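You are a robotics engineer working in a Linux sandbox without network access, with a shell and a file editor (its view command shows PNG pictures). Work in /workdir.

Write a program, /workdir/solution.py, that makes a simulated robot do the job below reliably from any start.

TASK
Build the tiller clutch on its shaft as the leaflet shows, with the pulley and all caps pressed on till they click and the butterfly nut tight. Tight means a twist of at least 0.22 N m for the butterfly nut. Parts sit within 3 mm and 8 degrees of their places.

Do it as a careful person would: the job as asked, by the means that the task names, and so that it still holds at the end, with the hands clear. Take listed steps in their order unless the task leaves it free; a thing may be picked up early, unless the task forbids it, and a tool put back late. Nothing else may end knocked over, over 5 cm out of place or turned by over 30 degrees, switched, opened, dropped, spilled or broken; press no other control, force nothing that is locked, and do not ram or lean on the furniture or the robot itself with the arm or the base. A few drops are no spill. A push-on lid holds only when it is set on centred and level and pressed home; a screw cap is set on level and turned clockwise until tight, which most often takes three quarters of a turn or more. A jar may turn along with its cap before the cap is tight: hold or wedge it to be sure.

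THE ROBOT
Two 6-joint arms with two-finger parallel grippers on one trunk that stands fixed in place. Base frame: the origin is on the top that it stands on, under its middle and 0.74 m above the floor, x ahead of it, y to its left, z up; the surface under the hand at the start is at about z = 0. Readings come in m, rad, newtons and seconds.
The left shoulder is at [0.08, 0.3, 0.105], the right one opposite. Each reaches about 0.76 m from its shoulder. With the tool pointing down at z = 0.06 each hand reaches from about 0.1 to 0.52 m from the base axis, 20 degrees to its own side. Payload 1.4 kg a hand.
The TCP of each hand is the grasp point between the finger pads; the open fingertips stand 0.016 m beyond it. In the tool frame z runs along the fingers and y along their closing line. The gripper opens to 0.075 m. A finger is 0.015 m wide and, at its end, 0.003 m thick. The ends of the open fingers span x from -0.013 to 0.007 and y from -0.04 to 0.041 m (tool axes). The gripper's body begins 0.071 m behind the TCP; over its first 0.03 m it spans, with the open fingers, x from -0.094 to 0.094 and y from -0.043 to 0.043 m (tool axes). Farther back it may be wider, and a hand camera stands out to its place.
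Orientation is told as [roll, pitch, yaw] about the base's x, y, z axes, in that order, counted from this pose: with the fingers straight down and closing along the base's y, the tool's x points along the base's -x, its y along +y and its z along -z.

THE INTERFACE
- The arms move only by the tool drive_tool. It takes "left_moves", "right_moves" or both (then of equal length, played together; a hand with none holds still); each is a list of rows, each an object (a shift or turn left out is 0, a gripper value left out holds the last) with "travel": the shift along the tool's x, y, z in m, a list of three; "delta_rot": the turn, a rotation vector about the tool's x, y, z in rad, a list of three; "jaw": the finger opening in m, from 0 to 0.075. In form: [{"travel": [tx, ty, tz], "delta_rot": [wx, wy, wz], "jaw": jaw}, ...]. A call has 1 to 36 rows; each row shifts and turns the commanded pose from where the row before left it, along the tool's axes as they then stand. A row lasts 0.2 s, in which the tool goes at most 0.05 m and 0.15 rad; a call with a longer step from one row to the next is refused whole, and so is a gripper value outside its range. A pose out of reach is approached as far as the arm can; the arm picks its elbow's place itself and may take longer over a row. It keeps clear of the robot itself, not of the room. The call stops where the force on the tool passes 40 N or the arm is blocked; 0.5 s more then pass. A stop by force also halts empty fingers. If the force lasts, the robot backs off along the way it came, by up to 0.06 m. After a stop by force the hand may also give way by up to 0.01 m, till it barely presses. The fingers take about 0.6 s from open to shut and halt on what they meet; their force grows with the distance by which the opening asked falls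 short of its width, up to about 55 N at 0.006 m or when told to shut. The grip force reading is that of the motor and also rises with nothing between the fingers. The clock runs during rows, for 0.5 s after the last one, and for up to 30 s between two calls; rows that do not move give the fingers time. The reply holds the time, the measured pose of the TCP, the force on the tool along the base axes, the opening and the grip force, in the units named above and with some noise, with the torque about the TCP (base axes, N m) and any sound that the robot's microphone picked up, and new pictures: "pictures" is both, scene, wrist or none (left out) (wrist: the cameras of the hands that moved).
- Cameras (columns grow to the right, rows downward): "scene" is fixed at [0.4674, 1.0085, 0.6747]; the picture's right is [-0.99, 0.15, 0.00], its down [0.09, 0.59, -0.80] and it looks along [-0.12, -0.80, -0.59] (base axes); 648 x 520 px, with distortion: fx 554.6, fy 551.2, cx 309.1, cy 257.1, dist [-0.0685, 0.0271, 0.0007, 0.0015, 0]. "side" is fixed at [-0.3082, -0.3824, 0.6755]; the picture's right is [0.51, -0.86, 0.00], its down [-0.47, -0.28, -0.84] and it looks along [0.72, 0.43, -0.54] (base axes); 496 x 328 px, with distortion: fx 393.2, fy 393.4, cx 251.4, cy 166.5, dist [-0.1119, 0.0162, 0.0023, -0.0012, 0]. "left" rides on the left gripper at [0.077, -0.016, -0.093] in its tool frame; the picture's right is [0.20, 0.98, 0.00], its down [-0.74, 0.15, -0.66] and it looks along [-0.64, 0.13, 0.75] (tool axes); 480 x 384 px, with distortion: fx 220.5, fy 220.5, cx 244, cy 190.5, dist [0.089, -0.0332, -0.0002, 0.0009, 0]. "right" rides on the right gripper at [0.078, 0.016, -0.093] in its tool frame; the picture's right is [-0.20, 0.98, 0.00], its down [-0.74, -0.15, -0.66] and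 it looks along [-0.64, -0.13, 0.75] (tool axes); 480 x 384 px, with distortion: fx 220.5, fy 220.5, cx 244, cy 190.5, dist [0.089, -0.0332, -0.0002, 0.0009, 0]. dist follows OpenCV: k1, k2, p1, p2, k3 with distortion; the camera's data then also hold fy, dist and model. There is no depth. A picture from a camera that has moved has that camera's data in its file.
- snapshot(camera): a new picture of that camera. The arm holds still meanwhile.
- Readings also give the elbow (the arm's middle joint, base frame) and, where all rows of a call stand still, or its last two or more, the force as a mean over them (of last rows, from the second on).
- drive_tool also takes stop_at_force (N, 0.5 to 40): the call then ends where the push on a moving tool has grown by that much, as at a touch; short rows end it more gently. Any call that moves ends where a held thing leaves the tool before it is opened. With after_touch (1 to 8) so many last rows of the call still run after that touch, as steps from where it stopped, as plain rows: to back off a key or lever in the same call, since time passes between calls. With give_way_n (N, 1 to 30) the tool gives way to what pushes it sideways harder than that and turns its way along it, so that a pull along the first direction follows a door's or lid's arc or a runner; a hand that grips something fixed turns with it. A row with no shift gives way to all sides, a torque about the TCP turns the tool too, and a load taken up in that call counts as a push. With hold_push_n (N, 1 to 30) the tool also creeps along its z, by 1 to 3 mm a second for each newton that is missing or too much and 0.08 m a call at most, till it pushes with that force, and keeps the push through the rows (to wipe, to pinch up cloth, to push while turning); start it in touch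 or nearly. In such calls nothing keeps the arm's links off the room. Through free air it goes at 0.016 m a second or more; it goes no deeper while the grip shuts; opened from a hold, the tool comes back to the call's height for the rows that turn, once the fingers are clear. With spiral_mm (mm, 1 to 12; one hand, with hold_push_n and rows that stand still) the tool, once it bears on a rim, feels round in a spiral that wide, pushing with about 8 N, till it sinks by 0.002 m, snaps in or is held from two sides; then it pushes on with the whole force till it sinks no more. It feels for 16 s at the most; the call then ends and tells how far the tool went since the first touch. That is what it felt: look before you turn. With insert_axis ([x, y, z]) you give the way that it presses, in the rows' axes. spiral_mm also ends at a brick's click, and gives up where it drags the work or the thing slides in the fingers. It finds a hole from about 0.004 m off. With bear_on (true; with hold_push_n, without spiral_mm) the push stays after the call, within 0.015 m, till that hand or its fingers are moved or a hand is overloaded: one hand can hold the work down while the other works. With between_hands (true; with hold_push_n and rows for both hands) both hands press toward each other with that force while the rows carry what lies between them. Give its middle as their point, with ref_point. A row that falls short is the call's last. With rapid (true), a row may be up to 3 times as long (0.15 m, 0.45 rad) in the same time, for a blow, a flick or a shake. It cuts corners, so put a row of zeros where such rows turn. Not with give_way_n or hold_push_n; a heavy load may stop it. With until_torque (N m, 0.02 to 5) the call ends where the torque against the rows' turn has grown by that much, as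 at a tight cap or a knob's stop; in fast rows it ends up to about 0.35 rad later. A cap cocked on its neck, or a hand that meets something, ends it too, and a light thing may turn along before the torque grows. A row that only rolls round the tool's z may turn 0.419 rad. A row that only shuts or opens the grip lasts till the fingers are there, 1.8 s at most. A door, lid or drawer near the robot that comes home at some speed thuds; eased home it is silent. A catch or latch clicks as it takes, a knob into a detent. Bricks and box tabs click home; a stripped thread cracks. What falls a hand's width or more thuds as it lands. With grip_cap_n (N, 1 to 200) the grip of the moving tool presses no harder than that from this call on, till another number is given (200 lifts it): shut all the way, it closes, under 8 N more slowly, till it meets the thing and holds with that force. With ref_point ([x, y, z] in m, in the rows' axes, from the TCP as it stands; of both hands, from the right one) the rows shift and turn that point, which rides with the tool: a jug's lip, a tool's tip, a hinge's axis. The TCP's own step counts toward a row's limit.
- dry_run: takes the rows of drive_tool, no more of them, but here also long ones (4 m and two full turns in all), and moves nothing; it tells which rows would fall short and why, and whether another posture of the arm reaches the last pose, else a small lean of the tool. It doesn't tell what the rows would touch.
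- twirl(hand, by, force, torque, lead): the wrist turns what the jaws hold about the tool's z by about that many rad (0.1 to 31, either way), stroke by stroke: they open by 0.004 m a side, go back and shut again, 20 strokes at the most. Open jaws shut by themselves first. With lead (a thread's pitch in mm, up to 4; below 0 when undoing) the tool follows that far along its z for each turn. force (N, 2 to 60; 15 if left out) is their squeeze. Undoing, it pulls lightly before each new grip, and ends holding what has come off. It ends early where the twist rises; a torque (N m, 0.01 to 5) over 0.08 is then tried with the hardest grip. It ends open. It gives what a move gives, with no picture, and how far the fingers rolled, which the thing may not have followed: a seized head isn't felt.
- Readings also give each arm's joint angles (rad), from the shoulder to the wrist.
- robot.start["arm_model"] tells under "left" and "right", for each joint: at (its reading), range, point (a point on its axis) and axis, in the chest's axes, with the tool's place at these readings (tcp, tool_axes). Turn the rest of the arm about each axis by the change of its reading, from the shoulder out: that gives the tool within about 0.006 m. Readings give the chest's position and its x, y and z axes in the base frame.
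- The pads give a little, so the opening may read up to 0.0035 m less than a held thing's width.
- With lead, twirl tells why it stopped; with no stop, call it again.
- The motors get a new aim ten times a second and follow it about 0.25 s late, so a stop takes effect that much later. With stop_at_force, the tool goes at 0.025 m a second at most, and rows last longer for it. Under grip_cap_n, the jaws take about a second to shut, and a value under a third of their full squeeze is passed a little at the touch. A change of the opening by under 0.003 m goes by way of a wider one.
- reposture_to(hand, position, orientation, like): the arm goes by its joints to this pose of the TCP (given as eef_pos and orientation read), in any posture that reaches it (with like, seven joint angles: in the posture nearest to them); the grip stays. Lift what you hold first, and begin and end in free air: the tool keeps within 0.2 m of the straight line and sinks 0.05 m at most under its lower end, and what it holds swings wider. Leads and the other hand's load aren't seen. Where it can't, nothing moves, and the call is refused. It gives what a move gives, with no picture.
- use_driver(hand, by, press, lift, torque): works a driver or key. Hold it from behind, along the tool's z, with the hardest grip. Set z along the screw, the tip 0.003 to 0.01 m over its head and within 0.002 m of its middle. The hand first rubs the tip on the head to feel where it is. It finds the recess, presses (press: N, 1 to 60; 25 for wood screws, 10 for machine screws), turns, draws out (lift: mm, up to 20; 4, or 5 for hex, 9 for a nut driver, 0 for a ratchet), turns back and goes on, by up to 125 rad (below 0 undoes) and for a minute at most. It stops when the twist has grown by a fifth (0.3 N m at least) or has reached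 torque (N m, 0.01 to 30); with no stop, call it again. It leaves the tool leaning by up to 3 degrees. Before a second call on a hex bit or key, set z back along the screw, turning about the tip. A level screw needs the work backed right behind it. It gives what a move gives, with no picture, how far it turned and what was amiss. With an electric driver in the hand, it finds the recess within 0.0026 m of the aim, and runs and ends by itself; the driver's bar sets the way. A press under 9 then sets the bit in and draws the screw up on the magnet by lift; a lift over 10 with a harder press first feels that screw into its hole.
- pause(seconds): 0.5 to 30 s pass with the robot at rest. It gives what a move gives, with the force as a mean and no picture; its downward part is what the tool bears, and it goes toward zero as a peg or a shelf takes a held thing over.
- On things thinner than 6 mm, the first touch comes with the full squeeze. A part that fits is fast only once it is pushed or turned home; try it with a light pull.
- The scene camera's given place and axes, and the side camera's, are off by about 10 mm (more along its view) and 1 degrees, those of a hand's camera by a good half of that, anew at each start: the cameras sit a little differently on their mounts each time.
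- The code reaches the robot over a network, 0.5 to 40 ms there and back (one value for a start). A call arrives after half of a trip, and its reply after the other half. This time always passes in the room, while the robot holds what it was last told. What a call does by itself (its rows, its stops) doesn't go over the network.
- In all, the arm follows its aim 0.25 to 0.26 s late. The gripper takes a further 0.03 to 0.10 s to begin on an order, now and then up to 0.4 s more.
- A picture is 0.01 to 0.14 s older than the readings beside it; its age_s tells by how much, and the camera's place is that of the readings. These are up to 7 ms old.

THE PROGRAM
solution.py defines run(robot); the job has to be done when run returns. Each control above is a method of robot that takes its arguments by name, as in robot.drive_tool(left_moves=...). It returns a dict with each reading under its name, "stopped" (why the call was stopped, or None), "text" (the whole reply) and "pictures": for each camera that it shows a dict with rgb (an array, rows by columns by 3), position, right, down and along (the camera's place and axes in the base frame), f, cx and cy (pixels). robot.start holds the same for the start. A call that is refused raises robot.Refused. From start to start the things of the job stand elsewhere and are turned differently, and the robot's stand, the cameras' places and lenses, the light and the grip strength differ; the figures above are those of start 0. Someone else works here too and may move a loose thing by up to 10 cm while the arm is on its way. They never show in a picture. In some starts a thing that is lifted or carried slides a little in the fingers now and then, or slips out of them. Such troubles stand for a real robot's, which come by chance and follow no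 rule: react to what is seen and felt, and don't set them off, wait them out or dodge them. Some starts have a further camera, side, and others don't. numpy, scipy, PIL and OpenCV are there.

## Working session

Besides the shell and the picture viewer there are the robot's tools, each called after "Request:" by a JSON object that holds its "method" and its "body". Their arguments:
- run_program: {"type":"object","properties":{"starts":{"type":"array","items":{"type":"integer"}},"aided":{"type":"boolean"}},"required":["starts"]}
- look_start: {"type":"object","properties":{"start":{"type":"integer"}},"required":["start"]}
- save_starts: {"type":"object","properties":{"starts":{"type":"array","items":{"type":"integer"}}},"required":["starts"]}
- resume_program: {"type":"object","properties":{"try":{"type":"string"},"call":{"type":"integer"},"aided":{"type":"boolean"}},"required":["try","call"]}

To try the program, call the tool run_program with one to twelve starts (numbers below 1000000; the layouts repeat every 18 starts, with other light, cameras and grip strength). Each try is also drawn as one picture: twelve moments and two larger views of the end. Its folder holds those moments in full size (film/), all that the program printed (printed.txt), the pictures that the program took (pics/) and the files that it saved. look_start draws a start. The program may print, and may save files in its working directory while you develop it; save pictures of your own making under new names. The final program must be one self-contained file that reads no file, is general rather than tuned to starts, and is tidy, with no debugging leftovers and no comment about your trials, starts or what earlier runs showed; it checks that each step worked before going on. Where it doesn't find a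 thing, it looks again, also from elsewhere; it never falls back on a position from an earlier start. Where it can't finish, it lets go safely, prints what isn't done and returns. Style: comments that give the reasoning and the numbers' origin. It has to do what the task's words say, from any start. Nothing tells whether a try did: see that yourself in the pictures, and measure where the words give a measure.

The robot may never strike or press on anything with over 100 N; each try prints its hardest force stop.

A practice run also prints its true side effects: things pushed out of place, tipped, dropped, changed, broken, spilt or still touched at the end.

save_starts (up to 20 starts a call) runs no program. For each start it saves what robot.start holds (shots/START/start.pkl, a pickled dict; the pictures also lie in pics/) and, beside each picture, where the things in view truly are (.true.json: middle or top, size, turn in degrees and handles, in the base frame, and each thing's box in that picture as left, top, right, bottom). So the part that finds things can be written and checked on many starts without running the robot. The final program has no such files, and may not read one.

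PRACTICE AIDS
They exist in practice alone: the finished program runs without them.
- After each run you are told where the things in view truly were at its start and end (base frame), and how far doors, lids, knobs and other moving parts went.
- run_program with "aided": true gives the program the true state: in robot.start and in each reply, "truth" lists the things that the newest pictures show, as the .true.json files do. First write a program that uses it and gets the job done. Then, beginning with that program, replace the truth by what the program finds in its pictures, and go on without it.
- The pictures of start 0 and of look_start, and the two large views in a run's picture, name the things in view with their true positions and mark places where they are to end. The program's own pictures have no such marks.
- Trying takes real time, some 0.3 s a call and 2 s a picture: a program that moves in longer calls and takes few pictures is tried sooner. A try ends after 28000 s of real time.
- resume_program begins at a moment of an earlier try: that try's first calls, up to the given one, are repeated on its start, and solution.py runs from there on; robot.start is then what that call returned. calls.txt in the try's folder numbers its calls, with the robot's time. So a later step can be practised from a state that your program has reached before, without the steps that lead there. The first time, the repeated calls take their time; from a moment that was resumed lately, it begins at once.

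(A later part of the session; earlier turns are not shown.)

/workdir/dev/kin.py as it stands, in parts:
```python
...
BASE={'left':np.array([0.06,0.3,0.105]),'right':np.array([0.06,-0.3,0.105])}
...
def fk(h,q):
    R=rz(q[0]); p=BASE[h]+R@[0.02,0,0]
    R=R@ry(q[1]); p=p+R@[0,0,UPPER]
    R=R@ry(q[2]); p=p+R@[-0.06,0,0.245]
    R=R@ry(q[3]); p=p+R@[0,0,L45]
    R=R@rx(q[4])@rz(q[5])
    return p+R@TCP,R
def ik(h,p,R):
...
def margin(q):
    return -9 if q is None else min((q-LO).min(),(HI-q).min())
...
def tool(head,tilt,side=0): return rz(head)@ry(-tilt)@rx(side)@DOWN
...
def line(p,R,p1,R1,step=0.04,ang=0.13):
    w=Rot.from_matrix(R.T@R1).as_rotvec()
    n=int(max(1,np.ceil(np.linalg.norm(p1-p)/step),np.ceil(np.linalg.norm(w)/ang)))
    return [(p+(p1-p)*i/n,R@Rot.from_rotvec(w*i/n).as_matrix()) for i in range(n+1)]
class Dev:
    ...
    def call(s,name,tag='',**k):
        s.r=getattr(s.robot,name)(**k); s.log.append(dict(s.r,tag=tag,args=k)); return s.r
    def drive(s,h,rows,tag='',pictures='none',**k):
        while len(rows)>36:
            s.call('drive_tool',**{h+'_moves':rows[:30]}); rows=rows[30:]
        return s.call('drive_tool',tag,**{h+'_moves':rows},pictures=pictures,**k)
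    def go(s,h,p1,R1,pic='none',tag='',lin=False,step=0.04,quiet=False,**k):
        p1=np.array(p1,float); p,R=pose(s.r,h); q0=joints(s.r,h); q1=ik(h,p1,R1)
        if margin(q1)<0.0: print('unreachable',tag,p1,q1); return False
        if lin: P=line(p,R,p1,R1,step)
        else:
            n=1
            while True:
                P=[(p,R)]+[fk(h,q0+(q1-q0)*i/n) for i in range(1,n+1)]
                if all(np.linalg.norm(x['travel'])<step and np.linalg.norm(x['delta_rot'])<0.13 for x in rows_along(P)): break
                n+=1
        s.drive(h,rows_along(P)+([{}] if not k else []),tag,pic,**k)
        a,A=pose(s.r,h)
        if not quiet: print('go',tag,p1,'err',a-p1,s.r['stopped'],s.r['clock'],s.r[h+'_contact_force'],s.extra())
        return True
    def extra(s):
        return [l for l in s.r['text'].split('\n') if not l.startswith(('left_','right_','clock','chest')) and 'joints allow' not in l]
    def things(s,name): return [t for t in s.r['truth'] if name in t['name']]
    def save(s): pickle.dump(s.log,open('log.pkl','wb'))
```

Request:
{"method": "run_program", "body": {"starts": [3], "aided": true}}

```text
start 3: the program ran to its end; ended at 15 s after 6 calls; force stops 0; side effects: none; picture: runs/004_start3/film.png
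truly, at the start (base frame, m): clutch shoe middle [0.101, -0.014, 0.007], turned -163.0 degrees; clutch shoe middle [0.405, 0.096, 0.007], turned -41.0 degrees; clutch shoe middle [0.517, -0.245, 0.007], turned 20.0 degrees; thrust washer middle [0.463, 0.01, 0.023], turned -87.0 degrees; bearing sleeve middle [0.167, -0.031, 0.014], turned -104.0 degrees; clutch drum middle [0.325, -0.364, 0.025], turned 142.0 degrees; top washer middle [0.466, -0.046, 0.023], turned -87.0 degrees; pin cap middle [0.209, 0.03, 0.005], turned -73.0 degrees; pin cap middle [0.442, -0.112, 0.005], turned 177.0 degrees; pin cap middle [0.343, -0.037, 0.005], turned 31.0 degrees; belt pulley middle [0.337, -0.59, 0.009], turned 49.0 degrees; butterfly nut middle [0.169, -0.354, 0.011], turned 168.0 degrees; thread cap middle [0.302, -0.483, 0.007], turned 125.0 degrees; washer peg board middle [0.464, -0.018, 0.014], turned -87.0 degrees; clutch leaflet middle [0.676, -0.132, 0.133], turned -88.0 degrees
truly, at the end (base frame, m): clutch shoe middle [0.101, -0.014, 0.007], turned -163.0 degrees; clutch shoe middle [0.405, 0.096, 0.007], turned -41.0 degrees; clutch shoe middle [0.517, -0.245, 0.007], turned 20.0 degrees; thrust washer middle [0.463, 0.01, 0.023], turned -87.0 degrees; bearing sleeve middle [0.167, -0.031, 0.014], turned -104.0 degrees; clutch drum middle [0.325, -0.364, 0.025], turned 142.0 degrees; top washer middle [0.466, -0.046, 0.023], turned -87.0 degrees; pin cap middle [0.209, 0.03, 0.005], turned -73.0 degrees; pin cap middle [0.442, -0.112, 0.005], turned 177.0 degrees; pin cap middle [0.343, -0.037, 0.005], turned 31.0 degrees; belt pulley middle [0.337, -0.59, 0.009], turned 49.0 degrees; butterfly nut middle [0.169, -0.354, 0.011], turned 168.0 degrees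; thread cap middle [0.302, -0.483, 0.007], turned 125.0 degrees; washer peg board middle [0.464, -0.018, 0.014], turned -87.0 degrees; clutch leaflet middle [0.676, -0.132, 0.133], turned -88.0 degrees
unreachable leaf [ 0.578  -0.1514  0.257 ] None
unreachable leaf [ 0.7052 -0.2971  0.2613] None
unreachable leaf [ 0.7017 -0.1971  0.2613] None
unreachable leaf [ 0.6982 -0.0972  0.2613] None
unreachable leaf [0.6947 0.0027 0.2613] None
unreachable leaf [0.6348 0.0006 0.169 ] None
unreachable leaf [ 0.6383 -0.0993  0.169 ] None
unreachable leaf [ 0.6418 -0.1992  0.169 ] None
go shaft [ 0.38 -0.2   0.2 ] err [ 0.0033 -0.0028  0.0015] None 4.8 [0.8, -0.4, 0.8] []
go shaft [ 0.33 -0.2   0.16] err [-0.0039 -0.0012  0.    ] None 5.9 [1.1, -0.2, 1.5] []
go shaft [ 0.38 -0.2   0.15] err [-0.0053 -0.0006 -0.0006] None 7.2 [-1.0, 0.4, -0.5] []
go shaft [ 0.34 -0.15  0.15] err [ 0.0085  0.0006 -0.0002] None 10.5 [1.1, -0.8, 0.6] []
go shaft [ 0.34 -0.26  0.15] err [-0.0004  0.0021  0.0004] None 15.4 [1.2, 0.2, 1.0] []
```

```bash
cd /workdir; cat > solution.py <<'E'
import sys; sys.path.insert(0,'/workdir/dev')
from kin import *
def run(robot):
    D=Dev(robot); h='right'
    L=D.things('leaflet')[0]
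    a=np.radians(L['yaw']); ex=np.array([np.cos(a),np.sin(a),0]); ey=np.array([-np.sin(a),np.cos(a),0]); ez=np.array([0,0,1.])
    le=np.radians(33)
    up=ez*np.cos(le)+ey*np.sin(le); n=np.cross(ex,up)
    C=np.array(L['centre']); pc=np.array([0.077,0.016,-0.093])
    for u,v,d in [(0,0,0.26),(0.15,0.07,0.15),(0.05,0.07,0.15),(-0.05,0.07,0.15),(-0.15,0.07,0.15),(-0.15,-0.04,0.15),(-0.05,-0.04,0.15),(0.05,-0.04,0.15),(0.15,-0.04,0.15)]:
        for t in range(25,90,2):
            R=tool(a+np.pi/2,np.radians(t)); p=C+ex*u+up*v+n*d-R@pc
            if margin(ik(h,p,R))>0.03 and ik(h,p,R)[2]>0.6: break
        D.go(h,p,R,'wrist','leaf',quiet=True)
    D.save()
E
python3 - <<'E'
import pickle,cv2,numpy as np
L=pickle.load(open('/workdir/runs/004_start3/log.pkl','rb'))
ims=[cv2.resize(r['pictures']['right']['rgb'][::-1,::-1,::-1],None,fx=2,fy=2,interpolation=cv2.INTER_CUBIC) for r in L if r['tag']=='shaft']
cv2.imwrite('/workdir/view/a.png',np.vstack([np.hstack(ims[1:3]),np.hstack(ims[3:5])]))
E
```

```text
(no output)
```

Request:
{"method": "run_program", "body": {"starts": [5], "aided": true}}

```text
start 5: the program ran to its end; ended at 13 s after 8 calls; force stops 0; side effects: none; picture: runs/005_start5/film.png
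truly, at the start (base frame, m): clutch shoe middle [0.217, -0.166, 0.007], turned 25.0 degrees; clutch shoe middle [0.334, 0.085, 0.007], turned 13.0 degrees; clutch shoe middle [0.311, -0.067, 0.007], turned -156.0 degrees; thrust washer middle [0.46, -0.072, 0.023], turned -78.0 degrees; bearing sleeve middle [0.39, -0.36, 0.014], turned 20.0 degrees; clutch drum middle [0.222, -0.355, 0.025], turned 92.0 degrees; top washer middle [0.472, -0.127, 0.023], turned -78.0 degrees; pin cap middle [0.402, -0.067, 0.005], turned -4.0 degrees; pin cap middle [0.148, -0.016, 0.005], turned -89.0 degrees; belt pulley middle [0.477, -0.26, 0.009], turned 85.0 degrees; butterfly nut middle [0.538, -0.422, 0.011], turned 8.0 degrees; washer peg board middle [0.466, -0.1, 0.014], turned -78.0 degrees; clutch leaflet middle [0.631, -0.106, 0.133], turned -88.0 degrees
truly, at the end (base frame, m): clutch shoe middle [0.217, -0.166, 0.007], turned 25.0 degrees; clutch shoe middle [0.334, 0.085, 0.007], turned 13.0 degrees; clutch shoe middle [0.311, -0.067, 0.007], turned -156.0 degrees; thrust washer middle [0.46, -0.072, 0.023], turned -78.0 degrees; bearing sleeve middle [0.39, -0.36, 0.014], turned 20.0 degrees; clutch drum middle [0.222, -0.355, 0.025], turned 92.0 degrees; top washer middle [0.472, -0.127, 0.023], turned -78.0 degrees; pin cap middle [0.402, -0.067, 0.005], turned -4.0 degrees; pin cap middle [0.148, -0.016, 0.005], turned -89.0 degrees; belt pulley middle [0.477, -0.26, 0.009], turned 85.0 degrees; butterfly nut middle [0.538, -0.422, 0.011], turned 8.0 degrees; clutch leaflet middle [0.633, -0.11, 0.133], turned -88.0 degrees; washer peg board middle [0.466, -0.1, 0.014], turned -78.0 degrees
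unreachable leaf [0.633  0.0282 0.3488] None
```

View /workdir/view/a.png

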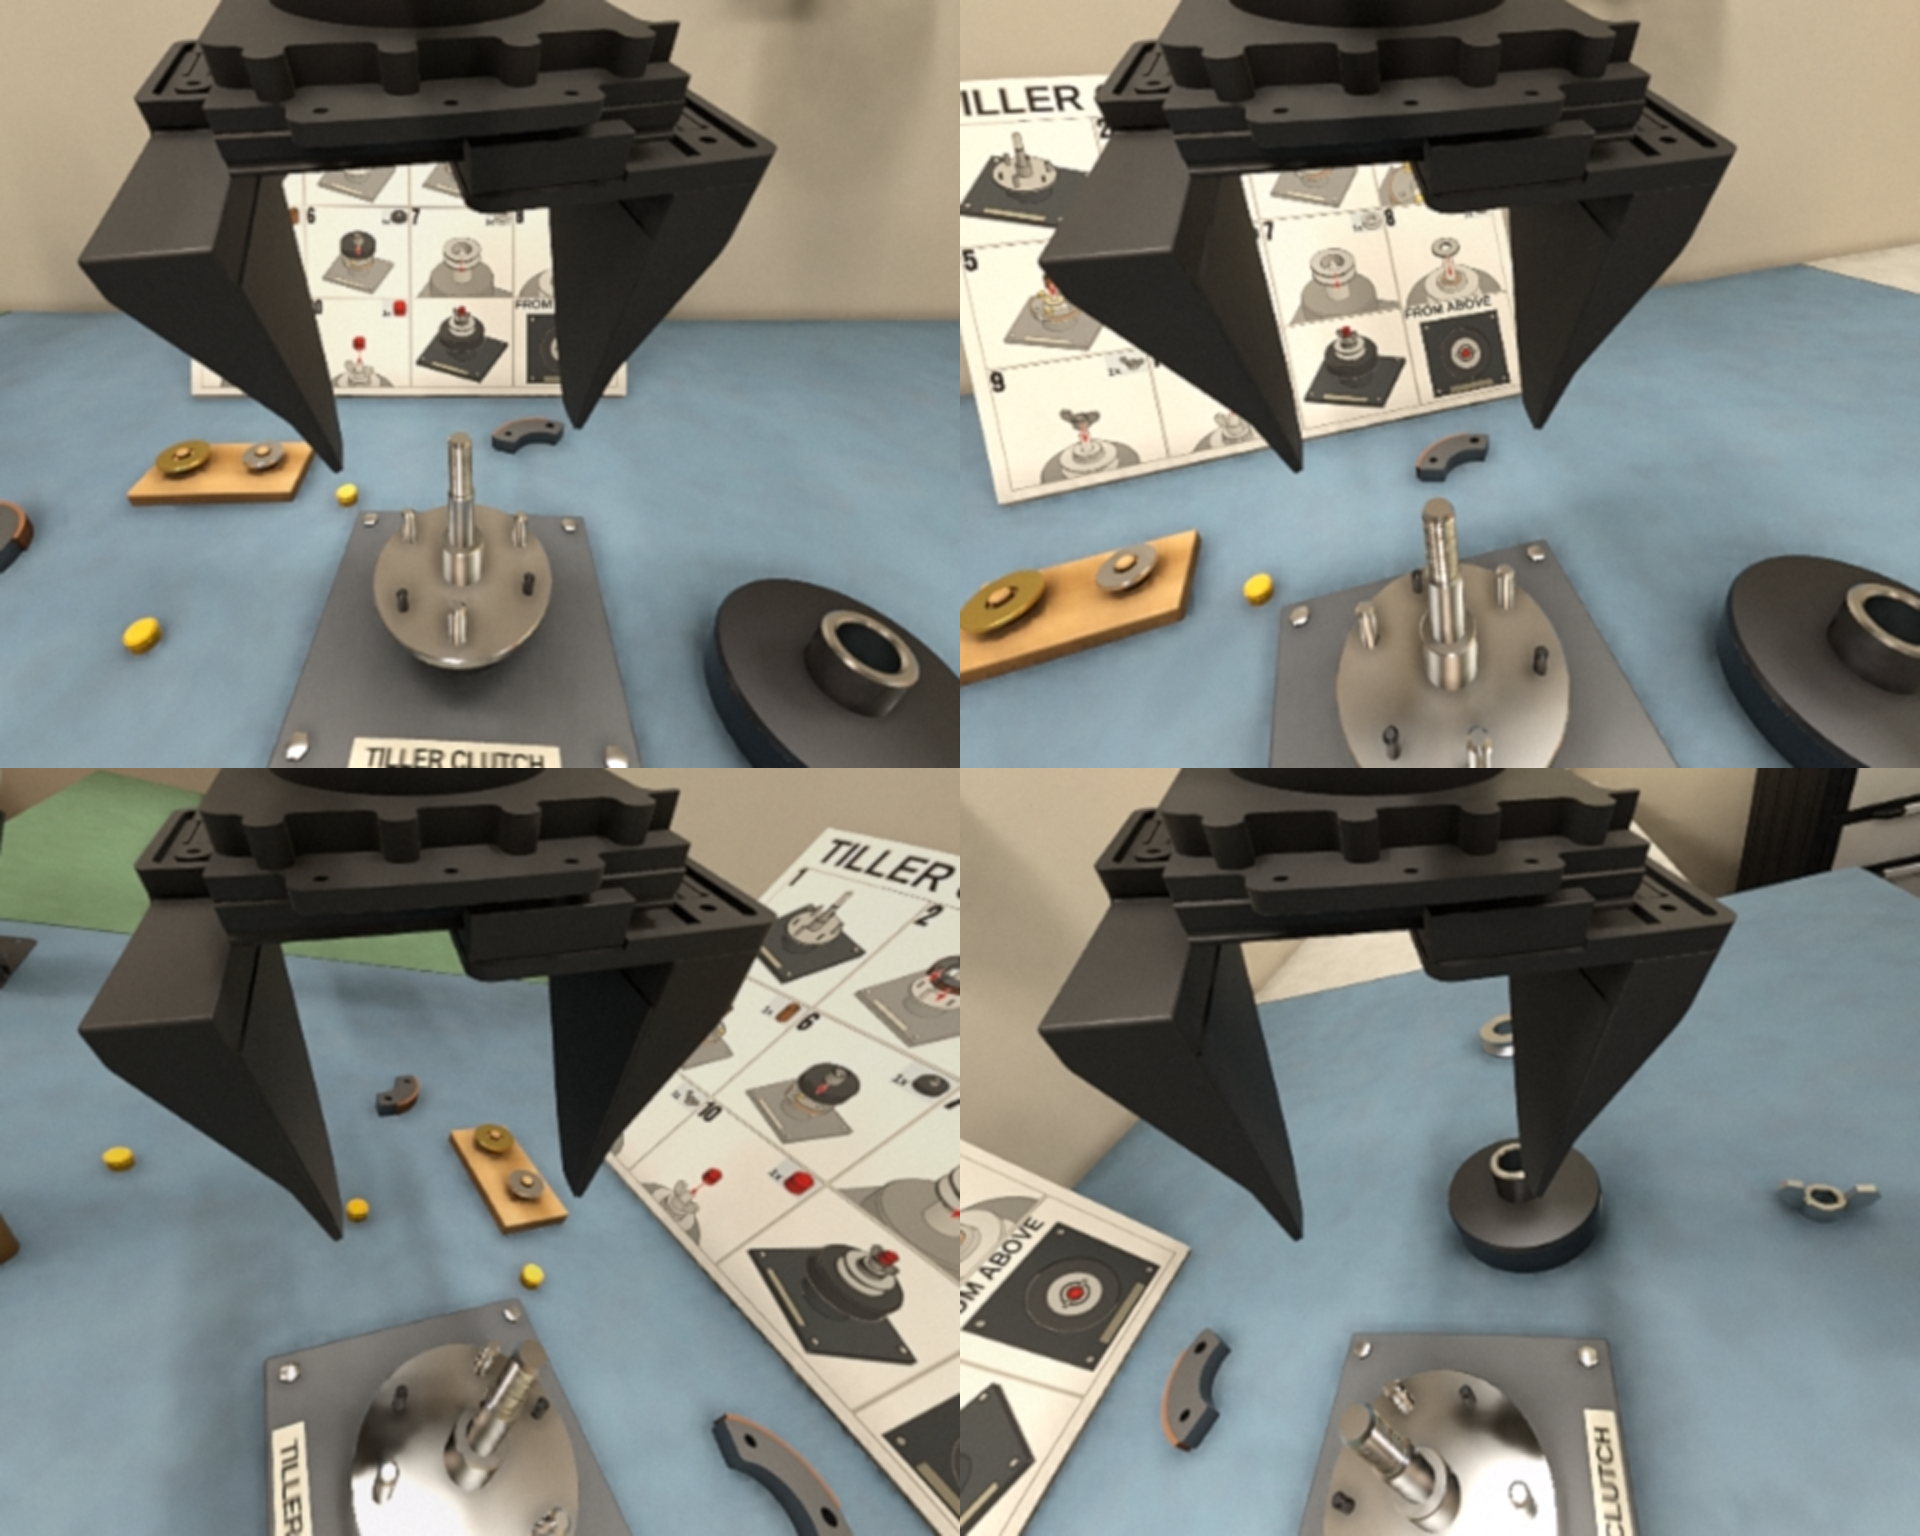

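```bash
cd /workdir; python3 - <<'E'
import pickle,cv2,numpy as np
L=pickle.load(open('/workdir/runs/005_start5/log.pkl','rb'))
ims=[cv2.resize(r['pictures']['right']['rgb'][::-1,::-1,::-1][170:,60:420],None,fx=2,fy=2,interpolation=cv2.INTER_CUBIC) for r in L if r['tag']=='leaf']
cv2.imwrite('/workdir/view/a.png',np.vstack([np.hstack(ims[0:2]),np.hstack(ims[2:4]),np.hstack(ims[4:6]),np.hstack(ims[6:8])]))
E
```

```text
(no output)
```

View /workdir/view/a.png

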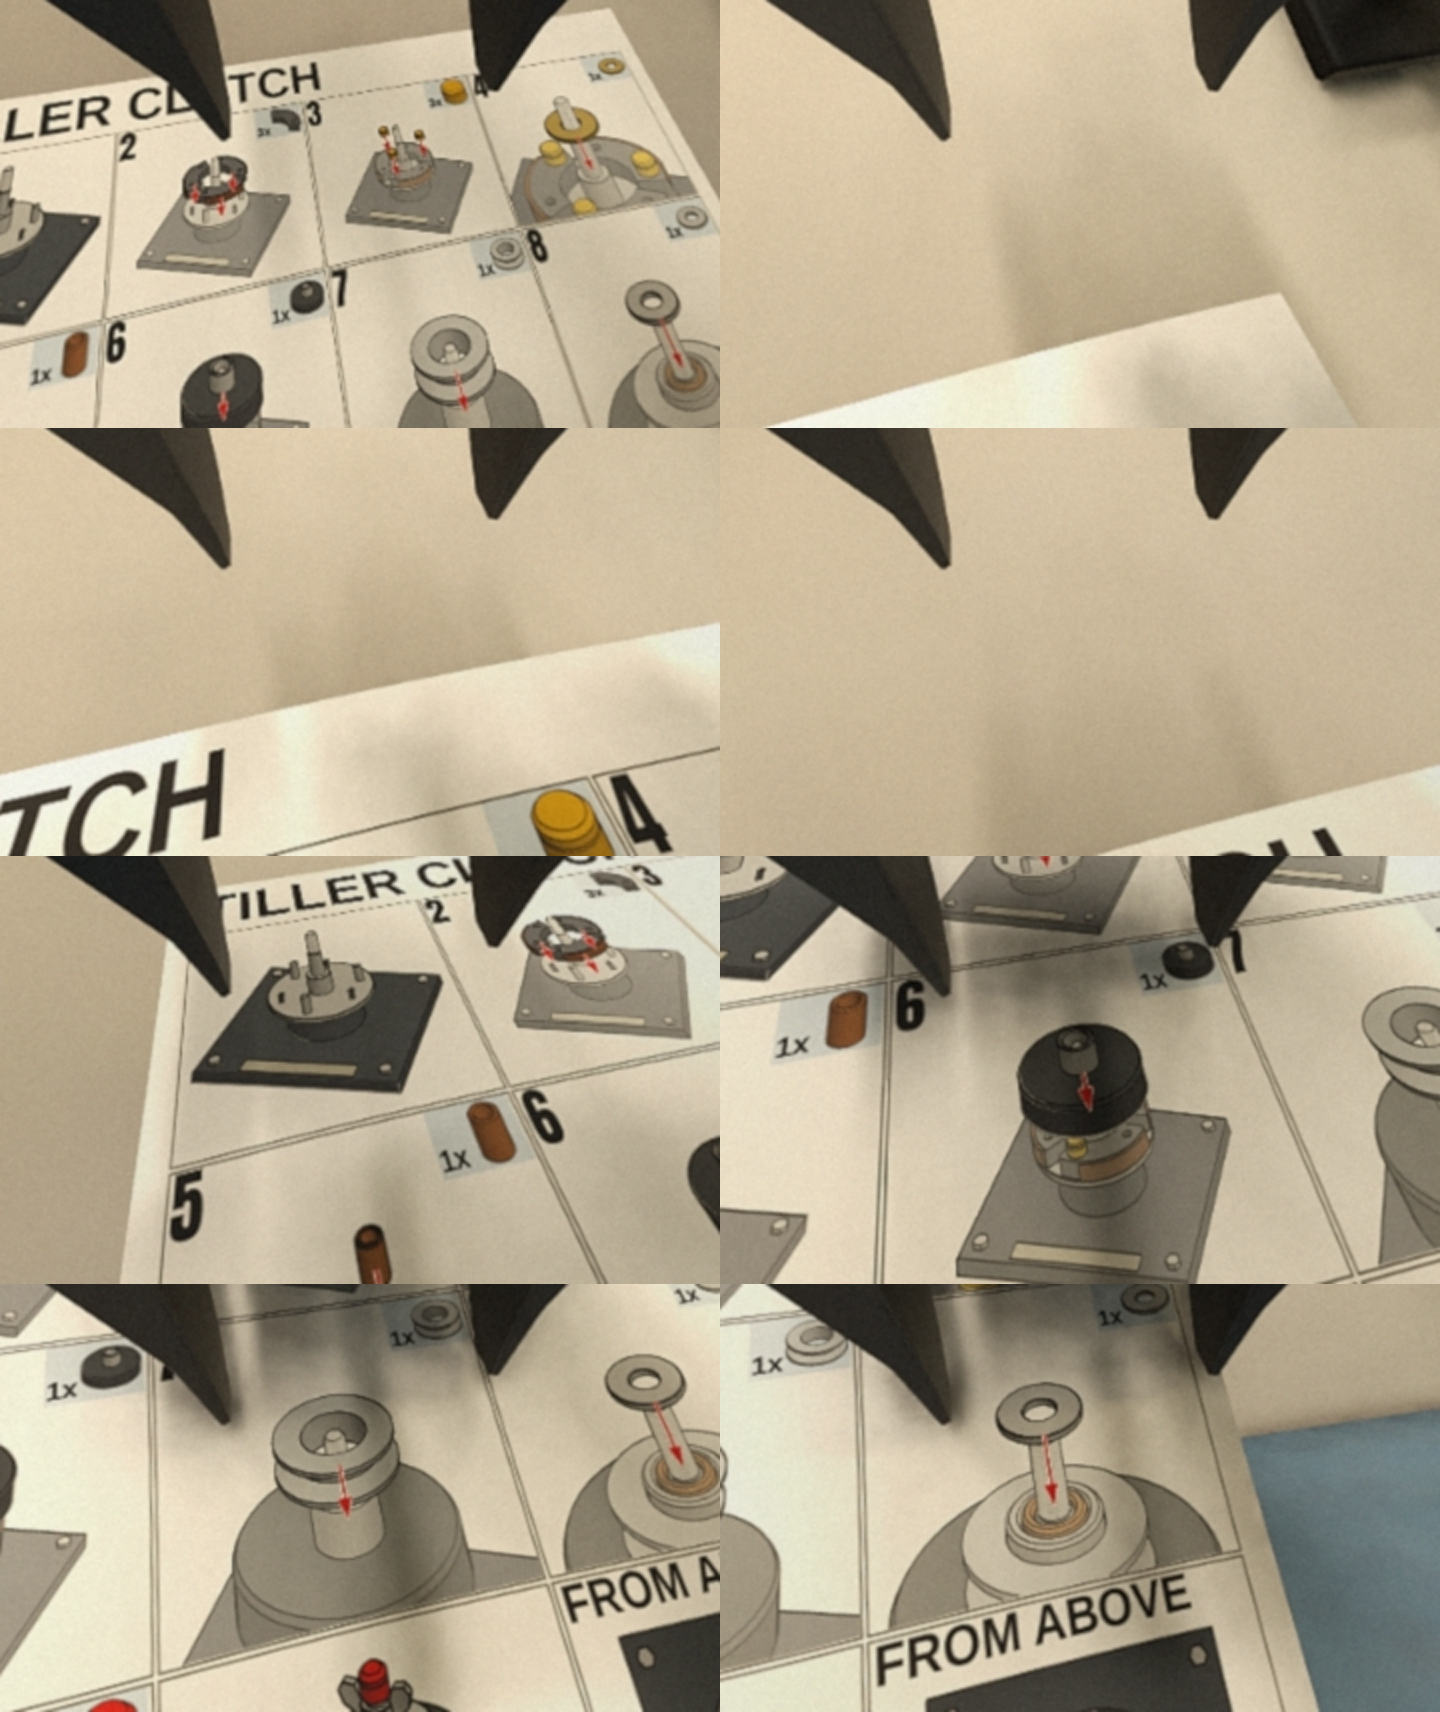

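```bash
cd /workdir; cat > dev/cam.py <<'E'
import numpy as np, cv2, pickle, json, glob
from scipy.spatial.transform import Rotation as Rot
class Cam:
    def __init__(s,pic,p=None,R=None):
        s.rgb=pic['rgb']; s.f=np.array([pic['f'],pic.get('fy',pic['f'])]); s.c=np.array([pic['cx'],pic['cy']]); s.d=np.array(pic.get('dist',np.zeros(5)),float)
        s.p=np.array(pic['position'],float) if p is None else p
        s.R=Rot.from_matrix(np.array([pic['right'],pic['down'],pic['along']]).T).as_matrix() if R is None else R
    def lens(s,X):
        x=X[...,0]/np.maximum(X[...,2],1e-4); y=X[...,1]/np.maximum(X[...,2],1e-4); r2=np.minimum(x*x+y*y,2.5); k1,k2,p1,p2,k3=s.d
        g=1+r2*(k1+r2*(k2+r2*k3))
        return np.stack([x*g+2*p1*x*y*(r2<2.5)+p2*(r2+2*x*x)*(r2<2.5),y*g+p1*(r2+2*y*y)*(r2<2.5)+2*p2*x*y*(r2<2.5)],-1)*s.f+s.c
    def proj(s,P): return s.lens((np.asarray(P)-s.p)@s.R)
    def ray(s,uv):
        uv=np.asarray(uv,float)
        K=np.array([[s.f[0],0,s.c[0]],[0,s.f[1],s.c[1]],[0,0,1]])
        n=cv2.undistortPoints(uv.reshape(-1,1,2),K,s.d).reshape(uv.shape)
        return np.concatenate([n,np.ones(n.shape[:-1]+(1,))],-1)@s.R.T
    def hit(s,uv,z):
        d=s.ray(uv); return s.p+d*((z-s.p[2])/d[...,2:3])
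    def top(s,x0,x1,y0,y1,res,z=0):
        X,Y=np.meshgrid(np.arange(x1,x0,-res),np.arange(y1,y0,-res),indexing='ij')
        uv=s.proj(np.stack([X,Y,X*0+z],-1)).astype(np.float32)
        return cv2.remap(s.rgb,uv[...,0],uv[...,1],cv2.INTER_LINEAR)
def start(s): return pickle.load(open(f'/workdir/shots/{s}/start.pkl','rb'))
def truth(s): return json.load(open(f'/workdir/shots/{s}/pics/000_scene.true.json'))['things']
def log(n): return pickle.load(open(glob.glob(f'/workdir/runs/{n:03d}_*/log.pkl')[0],'rb'))
def grid(ims,n,name='a'):
    h=max(i.shape[0] for i in ims); w=max(i.shape[1] for i in ims)
    ims=[np.pad(i if i.ndim==3 else np.dstack([i]*3),((0,h-i.shape[0]),(0,w-i.shape[1]),(0,0))) for i in ims]
    while len(ims)%n: ims.append(ims[0]*0)
    cv2.imwrite(f'/workdir/view/{name}.png',np.vstack([np.hstack(ims[i:i+n]) for i in range(0,len(ims),n)])[:,:,::-1])
E
cd dev; python3 - <<'E'
from cam import *
ims=[]
for s in range(18):
    im=Cam(start(s)['pictures']['scene']).top(-0.1,0.85,-0.65,0.65,0.004,0.008)
    for v in np.arange(-0.6,0.81,0.2):
        cv2.line(im,(0,int((0.85-v)/.004)),(400,int((0.85-v)/.004)),(255,255,0) if abs(v)<.01 else (200,200,200),1)
        cv2.line(im,(int((0.65-v)/.004),0),(int((0.65-v)/.004),400),(255,255,0) if abs(v)<.01 else (200,200,200),1)
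    cv2.putText(im,str(s),(5,20),0,0.7,(255,0,0),2); ims.append(im)
grid(ims,5)
E
```

```text
(no output)
```

View /workdir/view/a.png

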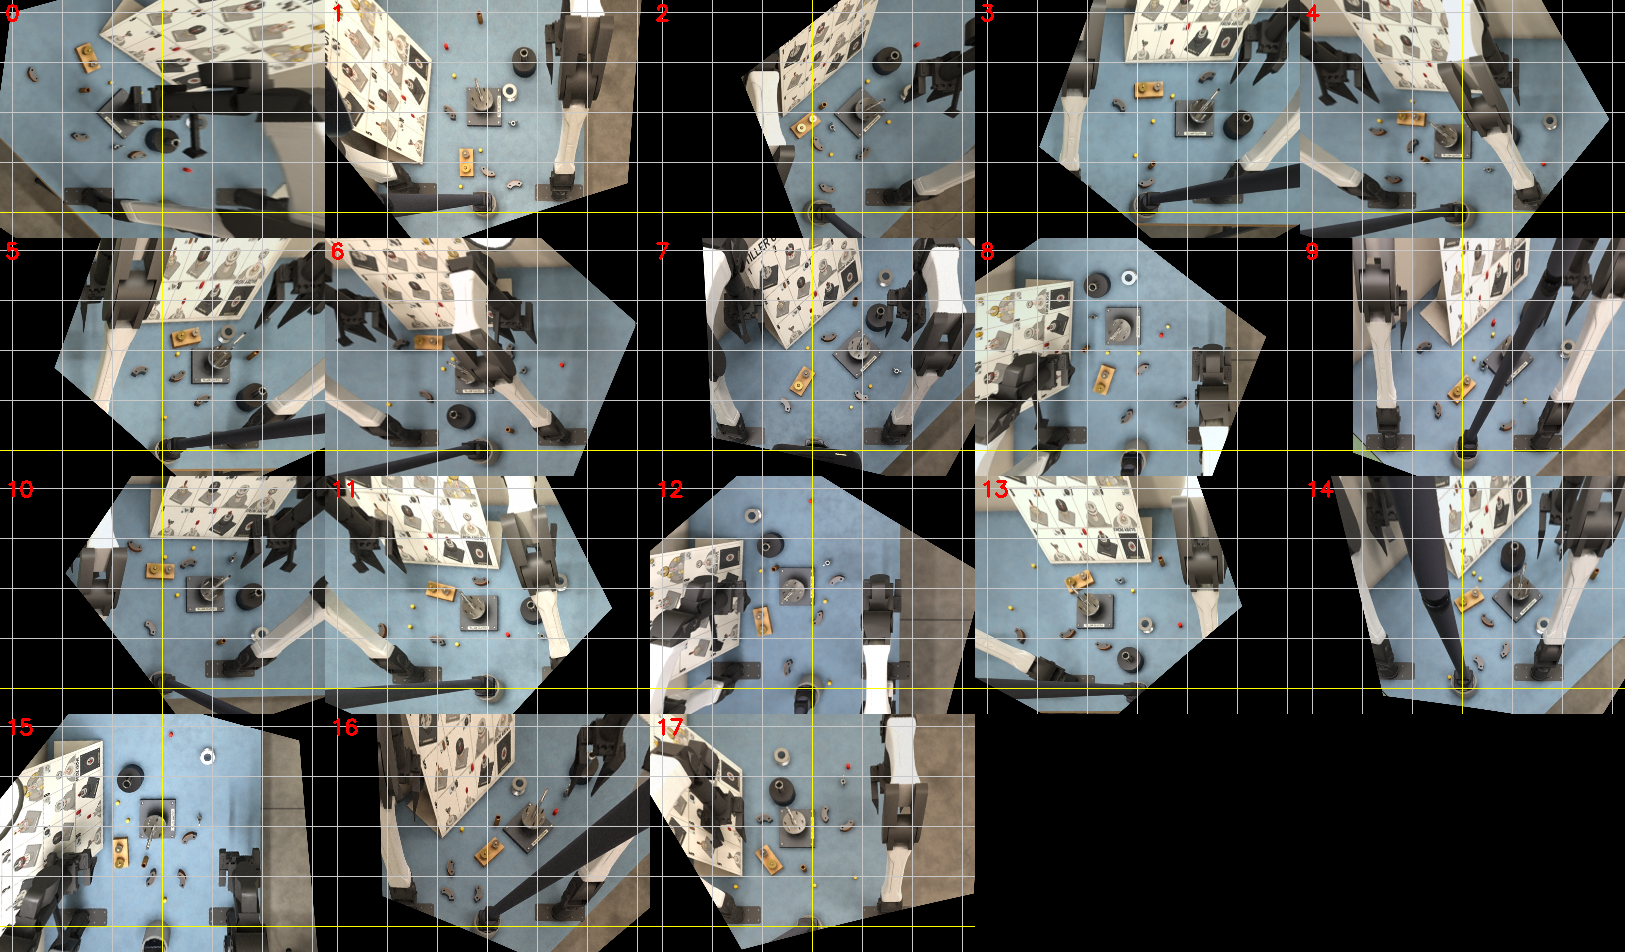

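```bash
cd /workdir; cat > solution.py <<'E'
import sys; sys.path.insert(0,'/workdir/dev')
from kin import *
def run(robot):
    D=Dev(robot); rng=np.random.default_rng(1)
    F=np.array([0.30,0.03,0.04])
    park={'left':np.array([0.5,-0.5,1.5,1.3,0,0]),'right':np.array([-0.5,-0.5,1.5,1.3,0,0])}
    for h in park: D.go(h,*fk(h,park[h]),quiet=True)
    D.call('snapshot','scene',camera='scene')
    for h in ('right','left'):
        sg=1 if h=='right' else -1
        D.go(h,[0.33,-sg*0.5,0.14],tool(-sg*0.5,0.),quiet=True)
        for j in (0.075,0.06,0.045,0.03,0.015,0.004,0.0,0.075):
            D.drive(h,[{'jaw':j},{},{},{}],'jaw','wrist')
        pc=np.array([0.077,0.016*sg,-0.093]); n=0
        hd0=np.arctan2(*(F-BASE[h])[[1,0]]); V=[]
        while len(V)<36:
            R=tool(hd0+rng.uniform(-1.9,1.9),rng.uniform(-0.3,0.8),rng.uniform(-0.5,0.5))
            t=np.array([rng.uniform(-0.03,0.02),rng.uniform(-0.03,0.03),rng.uniform(0.06,0.2)]); t[0]-=0.3*t[2]
            p=F-R@t
            q=ik(h,p,R)
            if margin(q)>0.04 and p[2]>0.165 and (p+R@pc)[2]>0.19 and p[0]<0.38 and (p+R@pc)[0]<0.42: V.append((q[5],p,R))
        for _,p,R in sorted(V,key=lambda v:v[0]):
            D.go(h,p,R,'wrist','fix',quiet=True)
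            if D.r['stopped'] or D.extra(): print(D.r['stopped'],D.extra())
        D.go(h,*fk(h,park[h]),quiet=True)
    D.save()
E
```

```text
(no output)
```

Request:
{"method": "run_program", "body": {"starts": [11,29,47], "aided": true}}

```text
start 11: the program crashed; ended at 3 s after 3 calls; force stops 1, the hardest at 40 N; side effects: none; picture: runs/006_start11/film.png
truly, at the start (base frame, m): clutch shoe middle [0.196, 0.214, 0.007], turned -21.0 degrees; clutch shoe middle [0.432, 0.045, 0.007], turned 177.0 degrees; clutch shoe middle [0.232, 0.436, 0.007], turned -96.0 degrees; thrust washer middle [0.398, 0.227, 0.023], turned -104.0 degrees; bearing sleeve middle [0.422, -0.181, 0.014], turned 136.0 degrees; clutch drum middle [0.309, -0.168, 0.025], turned -88.0 degrees; top washer middle [0.385, 0.173, 0.023], turned -104.0 degrees; pin cap middle [0.251, 0.325, 0.005], turned 177.0 degrees; pin cap middle [0.332, 0.314, 0.005], turned 143.0 degrees; pin cap middle [0.181, 0.136, 0.005], turned 150.0 degrees; belt pulley middle [0.424, -0.274, 0.009], turned -19.0 degrees; butterfly nut middle [0.211, -0.202, 0.011], turned 60.0 degrees; thread cap middle [0.219, -0.065, 0.007], turned 87.0 degrees; washer peg board middle [0.391, 0.2, 0.014], turned -104.0 degrees; clutch leaflet middle [0.594, 0.173, 0.133], turned -94.0 degrees
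truly, at the end (base frame, m): clutch shoe middle [0.196, 0.214, 0.007], turned -21.0 degrees; clutch shoe middle [0.432, 0.045, 0.007], turned 177.0 degrees; clutch shoe middle [0.232, 0.436, 0.007], turned -96.0 degrees; thrust washer middle [0.398, 0.227, 0.023], turned -104.0 degrees; bearing sleeve middle [0.422, -0.181, 0.014], turned 136.0 degrees; clutch drum middle [0.309, -0.168, 0.025], turned -88.0 degrees; top washer middle [0.385, 0.173, 0.023], turned -104.0 degrees; pin cap middle [0.251, 0.325, 0.005], turned 177.0 degrees; pin cap middle [0.332, 0.314, 0.005], turned 143.0 degrees; pin cap middle [0.181, 0.136, 0.005], turned 150.0 degrees; belt pulley middle [0.424, -0.274, 0.009], turned -19.0 degrees; butterfly nut middle [0.211, -0.202, 0.011], turned 60.0 degrees; thread cap middle [0.219, -0.065, 0.007], turned 87.0 degrees; washer peg board middle [0.391, 0.2, 0.014], turned -104.0 degrees
Traceback (most recent call last):
  File "solution.py", line 11, in run
    D.go(h,[0.33,-sg*0.5,0.14],tool(-sg*0.5,0.),quiet=True)
    ~~~~^^^^^^^^^^^^^^^^^^^^^^^^^^^^^^^^^^^^^^^^^^^^^^^^^^^
  File "/workdir/dev/kin.py", line 51, in go
    p1=np.array(p1,float); p,R=pose(s.r,h); q0=joints(s.r,h); q1=ik(h,p1,R1)
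                               ~~~~^^^^^^^
  File "/workdir/dev/kin.py", line 30, in pose
    return np.array(r[h+'_eef_pos']), Rot.from_euler('xyz',r[h+'_orientation']).as_matrix()@DOWN
                    ~^^^^^^^^^^^^^^
KeyError: 'right_eef_pos'

start 29: the program crashed; ended at 3 s after 3 calls; force stops 0; side effects: none; picture: runs/006_start29/film.png
truly, at the start (base frame, m): clutch shoe middle [0.196, 0.214, 0.007], turned -21.0 degrees; clutch shoe middle [0.432, 0.045, 0.007], turned 177.0 degrees; clutch shoe middle [0.232, 0.436, 0.007], turned -96.0 degrees; thrust washer middle [0.398, 0.227, 0.023], turned -104.0 degrees; bearing sleeve middle [0.422, -0.181, 0.014], turned 136.0 degrees; clutch drum middle [0.309, -0.168, 0.025], turned -88.0 degrees; top washer middle [0.385, 0.173, 0.023], turned -104.0 degrees; pin cap middle [0.251, 0.325, 0.005], turned 177.0 degrees; pin cap middle [0.332, 0.314, 0.005], turned 143.0 degrees; pin cap middle [0.181, 0.136, 0.005], turned 150.0 degrees; belt pulley middle [0.424, -0.274, 0.009], turned -19.0 degrees; butterfly nut middle [0.211, -0.202, 0.011], turned 60.0 degrees; thread cap middle [0.219, -0.065, 0.007], turned 87.0 degrees; washer peg board middle [0.391, 0.2, 0.014], turned -104.0 degrees; clutch leaflet middle [0.594, 0.173, 0.133], turned -94.0 degrees
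truly, at the end (base frame, m): clutch shoe middle [0.196, 0.214, 0.007], turned -21.0 degrees; clutch shoe middle [0.432, 0.045, 0.007], turned 177.0 degrees; clutch shoe middle [0.232, 0.436, 0.007], turned -96.0 degrees; thrust washer middle [0.398, 0.227, 0.023], turned -104.0 degrees; bearing sleeve middle [0.422, -0.181, 0.014], turned 136.0 degrees; clutch drum middle [0.309, -0.168, 0.025], turned -88.0 degrees; top washer middle [0.385, 0.173, 0.023], turned -104.0 degrees; pin cap middle [0.251, 0.325, 0.005], turned 177.0 degrees; pin cap middle [0.332, 0.314, 0.005], turned 143.0 degrees; pin cap middle [0.181, 0.136, 0.005], turned 150.0 degrees; belt pulley middle [0.424, -0.274, 0.009], turned -19.0 degrees; butterfly nut middle [0.211, -0.202, 0.011], turned 60.0 degrees; thread cap middle [0.219, -0.065, 0.007], turned 87.0 degrees; washer peg board middle [0.391, 0.2, 0.014], turned -104.0 degrees
Traceback (most recent call last):
  File "solution.py", line 11, in run
    D.go(h,[0.33,-sg*0.5,0.14],tool(-sg*0.5,0.),quiet=True)
    ~~~~^^^^^^^^^^^^^^^^^^^^^^^^^^^^^^^^^^^^^^^^^^^^^^^^^^^
  File "/workdir/dev/kin.py", line 51, in go
    p1=np.array(p1,float); p,R=pose(s.r,h); q0=joints(s.r,h); q1=ik(h,p1,R1)
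                               ~~~~^^^^^^^
  File "/workdir/dev/kin.py", line 30, in pose
    return np.array(r[h+'_eef_pos']), Rot.from_euler('xyz',r[h+'_orientation']).as_matrix()@DOWN
                    ~^^^^^^^^^^^^^^
KeyError: 'right_eef_pos'

start 47: the program crashed; ended at 3 s after 3 calls; force stops 0; side effects: none; picture: runs/006_start47/film.png
truly, at the start (base frame, m): clutch shoe middle [0.196, 0.214, 0.007], turned -21.0 degrees; clutch shoe middle [0.432, 0.045, 0.007], turned 177.0 degrees; clutch shoe middle [0.232, 0.436, 0.007], turned -96.0 degrees; thrust washer middle [0.398, 0.227, 0.023], turned -104.0 degrees; bearing sleeve middle [0.422, -0.181, 0.014], turned 136.0 degrees; clutch drum middle [0.309, -0.168, 0.025], turned -88.0 degrees; top washer middle [0.385, 0.173, 0.023], turned -104.0 degrees; pin cap middle [0.251, 0.325, 0.005], turned 177.0 degrees; pin cap middle [0.332, 0.314, 0.005], turned 143.0 degrees; pin cap middle [0.181, 0.136, 0.005], turned 150.0 degrees; belt pulley middle [0.424, -0.274, 0.009], turned -19.0 degrees; butterfly nut middle [0.211, -0.202, 0.011], turned 60.0 degrees; thread cap middle [0.219, -0.065, 0.007], turned 87.0 degrees; washer peg board middle [0.391, 0.2, 0.014], turned -104.0 degrees; clutch leaflet middle [0.594, 0.173, 0.133], turned -94.0 degrees
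truly, at the end (base frame, m): clutch shoe middle [0.196, 0.214, 0.007], turned -21.0 degrees; clutch shoe middle [0.432, 0.045, 0.007], turned 177.0 degrees; clutch shoe middle [0.232, 0.436, 0.007], turned -96.0 degrees; thrust washer middle [0.398, 0.227, 0.023], turned -104.0 degrees; bearing sleeve middle [0.422, -0.181, 0.014], turned 136.0 degrees; clutch drum middle [0.309, -0.168, 0.025], turned -88.0 degrees; top washer middle [0.385, 0.173, 0.023], turned -104.0 degrees; pin cap middle [0.251, 0.325, 0.005], turned 177.0 degrees; pin cap middle [0.332, 0.314, 0.005], turned 143.0 degrees; pin cap middle [0.181, 0.136, 0.005], turned 150.0 degrees; belt pulley middle [0.424, -0.274, 0.009], turned -19.0 degrees; butterfly nut middle [0.211, -0.202, 0.011], turned 60.0 degrees; thread cap middle [0.219, -0.065, 0.007], turned 87.0 degrees; washer peg board middle [0.391, 0.2, 0.014], turned -104.0 degrees
Traceback (most recent call last):
  File "solution.py", line 11, in run
    D.go(h,[0.33,-sg*0.5,0.14],tool(-sg*0.5,0.),quiet=True)
    ~~~~^^^^^^^^^^^^^^^^^^^^^^^^^^^^^^^^^^^^^^^^^^^^^^^^^^^
  File "/workdir/dev/kin.py", line 51, in go
    p1=np.array(p1,float); p,R=pose(s.r,h); q0=joints(s.r,h); q1=ik(h,p1,R1)
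                               ~~~~^^^^^^^
  File "/workdir/dev/kin.py", line 30, in pose
    return np.array(r[h+'_eef_pos']), Rot.from_euler('xyz',r[h+'_orientation']).as_matrix()@DOWN
                    ~^^^^^^^^^^^^^^
KeyError: 'right_eef_pos'
```

```bash
cd /workdir; python3 - <<'E'
s=open('dev/kin.py').read()
s=s.replace("s.r=getattr(s.robot,name)(**k); s.log","r=getattr(s.robot,name)(**k); s.r=dict(s.r,**r) if name=='snapshot' else r; s.log")
s=s.replace("fk(h,q0+(q1-q0)*i/n)","fk(h,q0+(q1-q0)*(0.5-0.5*np.cos(np.pi*i/n)))")
s=s.replace("if not quiet: print","if not quiet or s.r['stopped']: print")
open('dev/kin.py','w').write(s)
E
```

```text
(no output)
```

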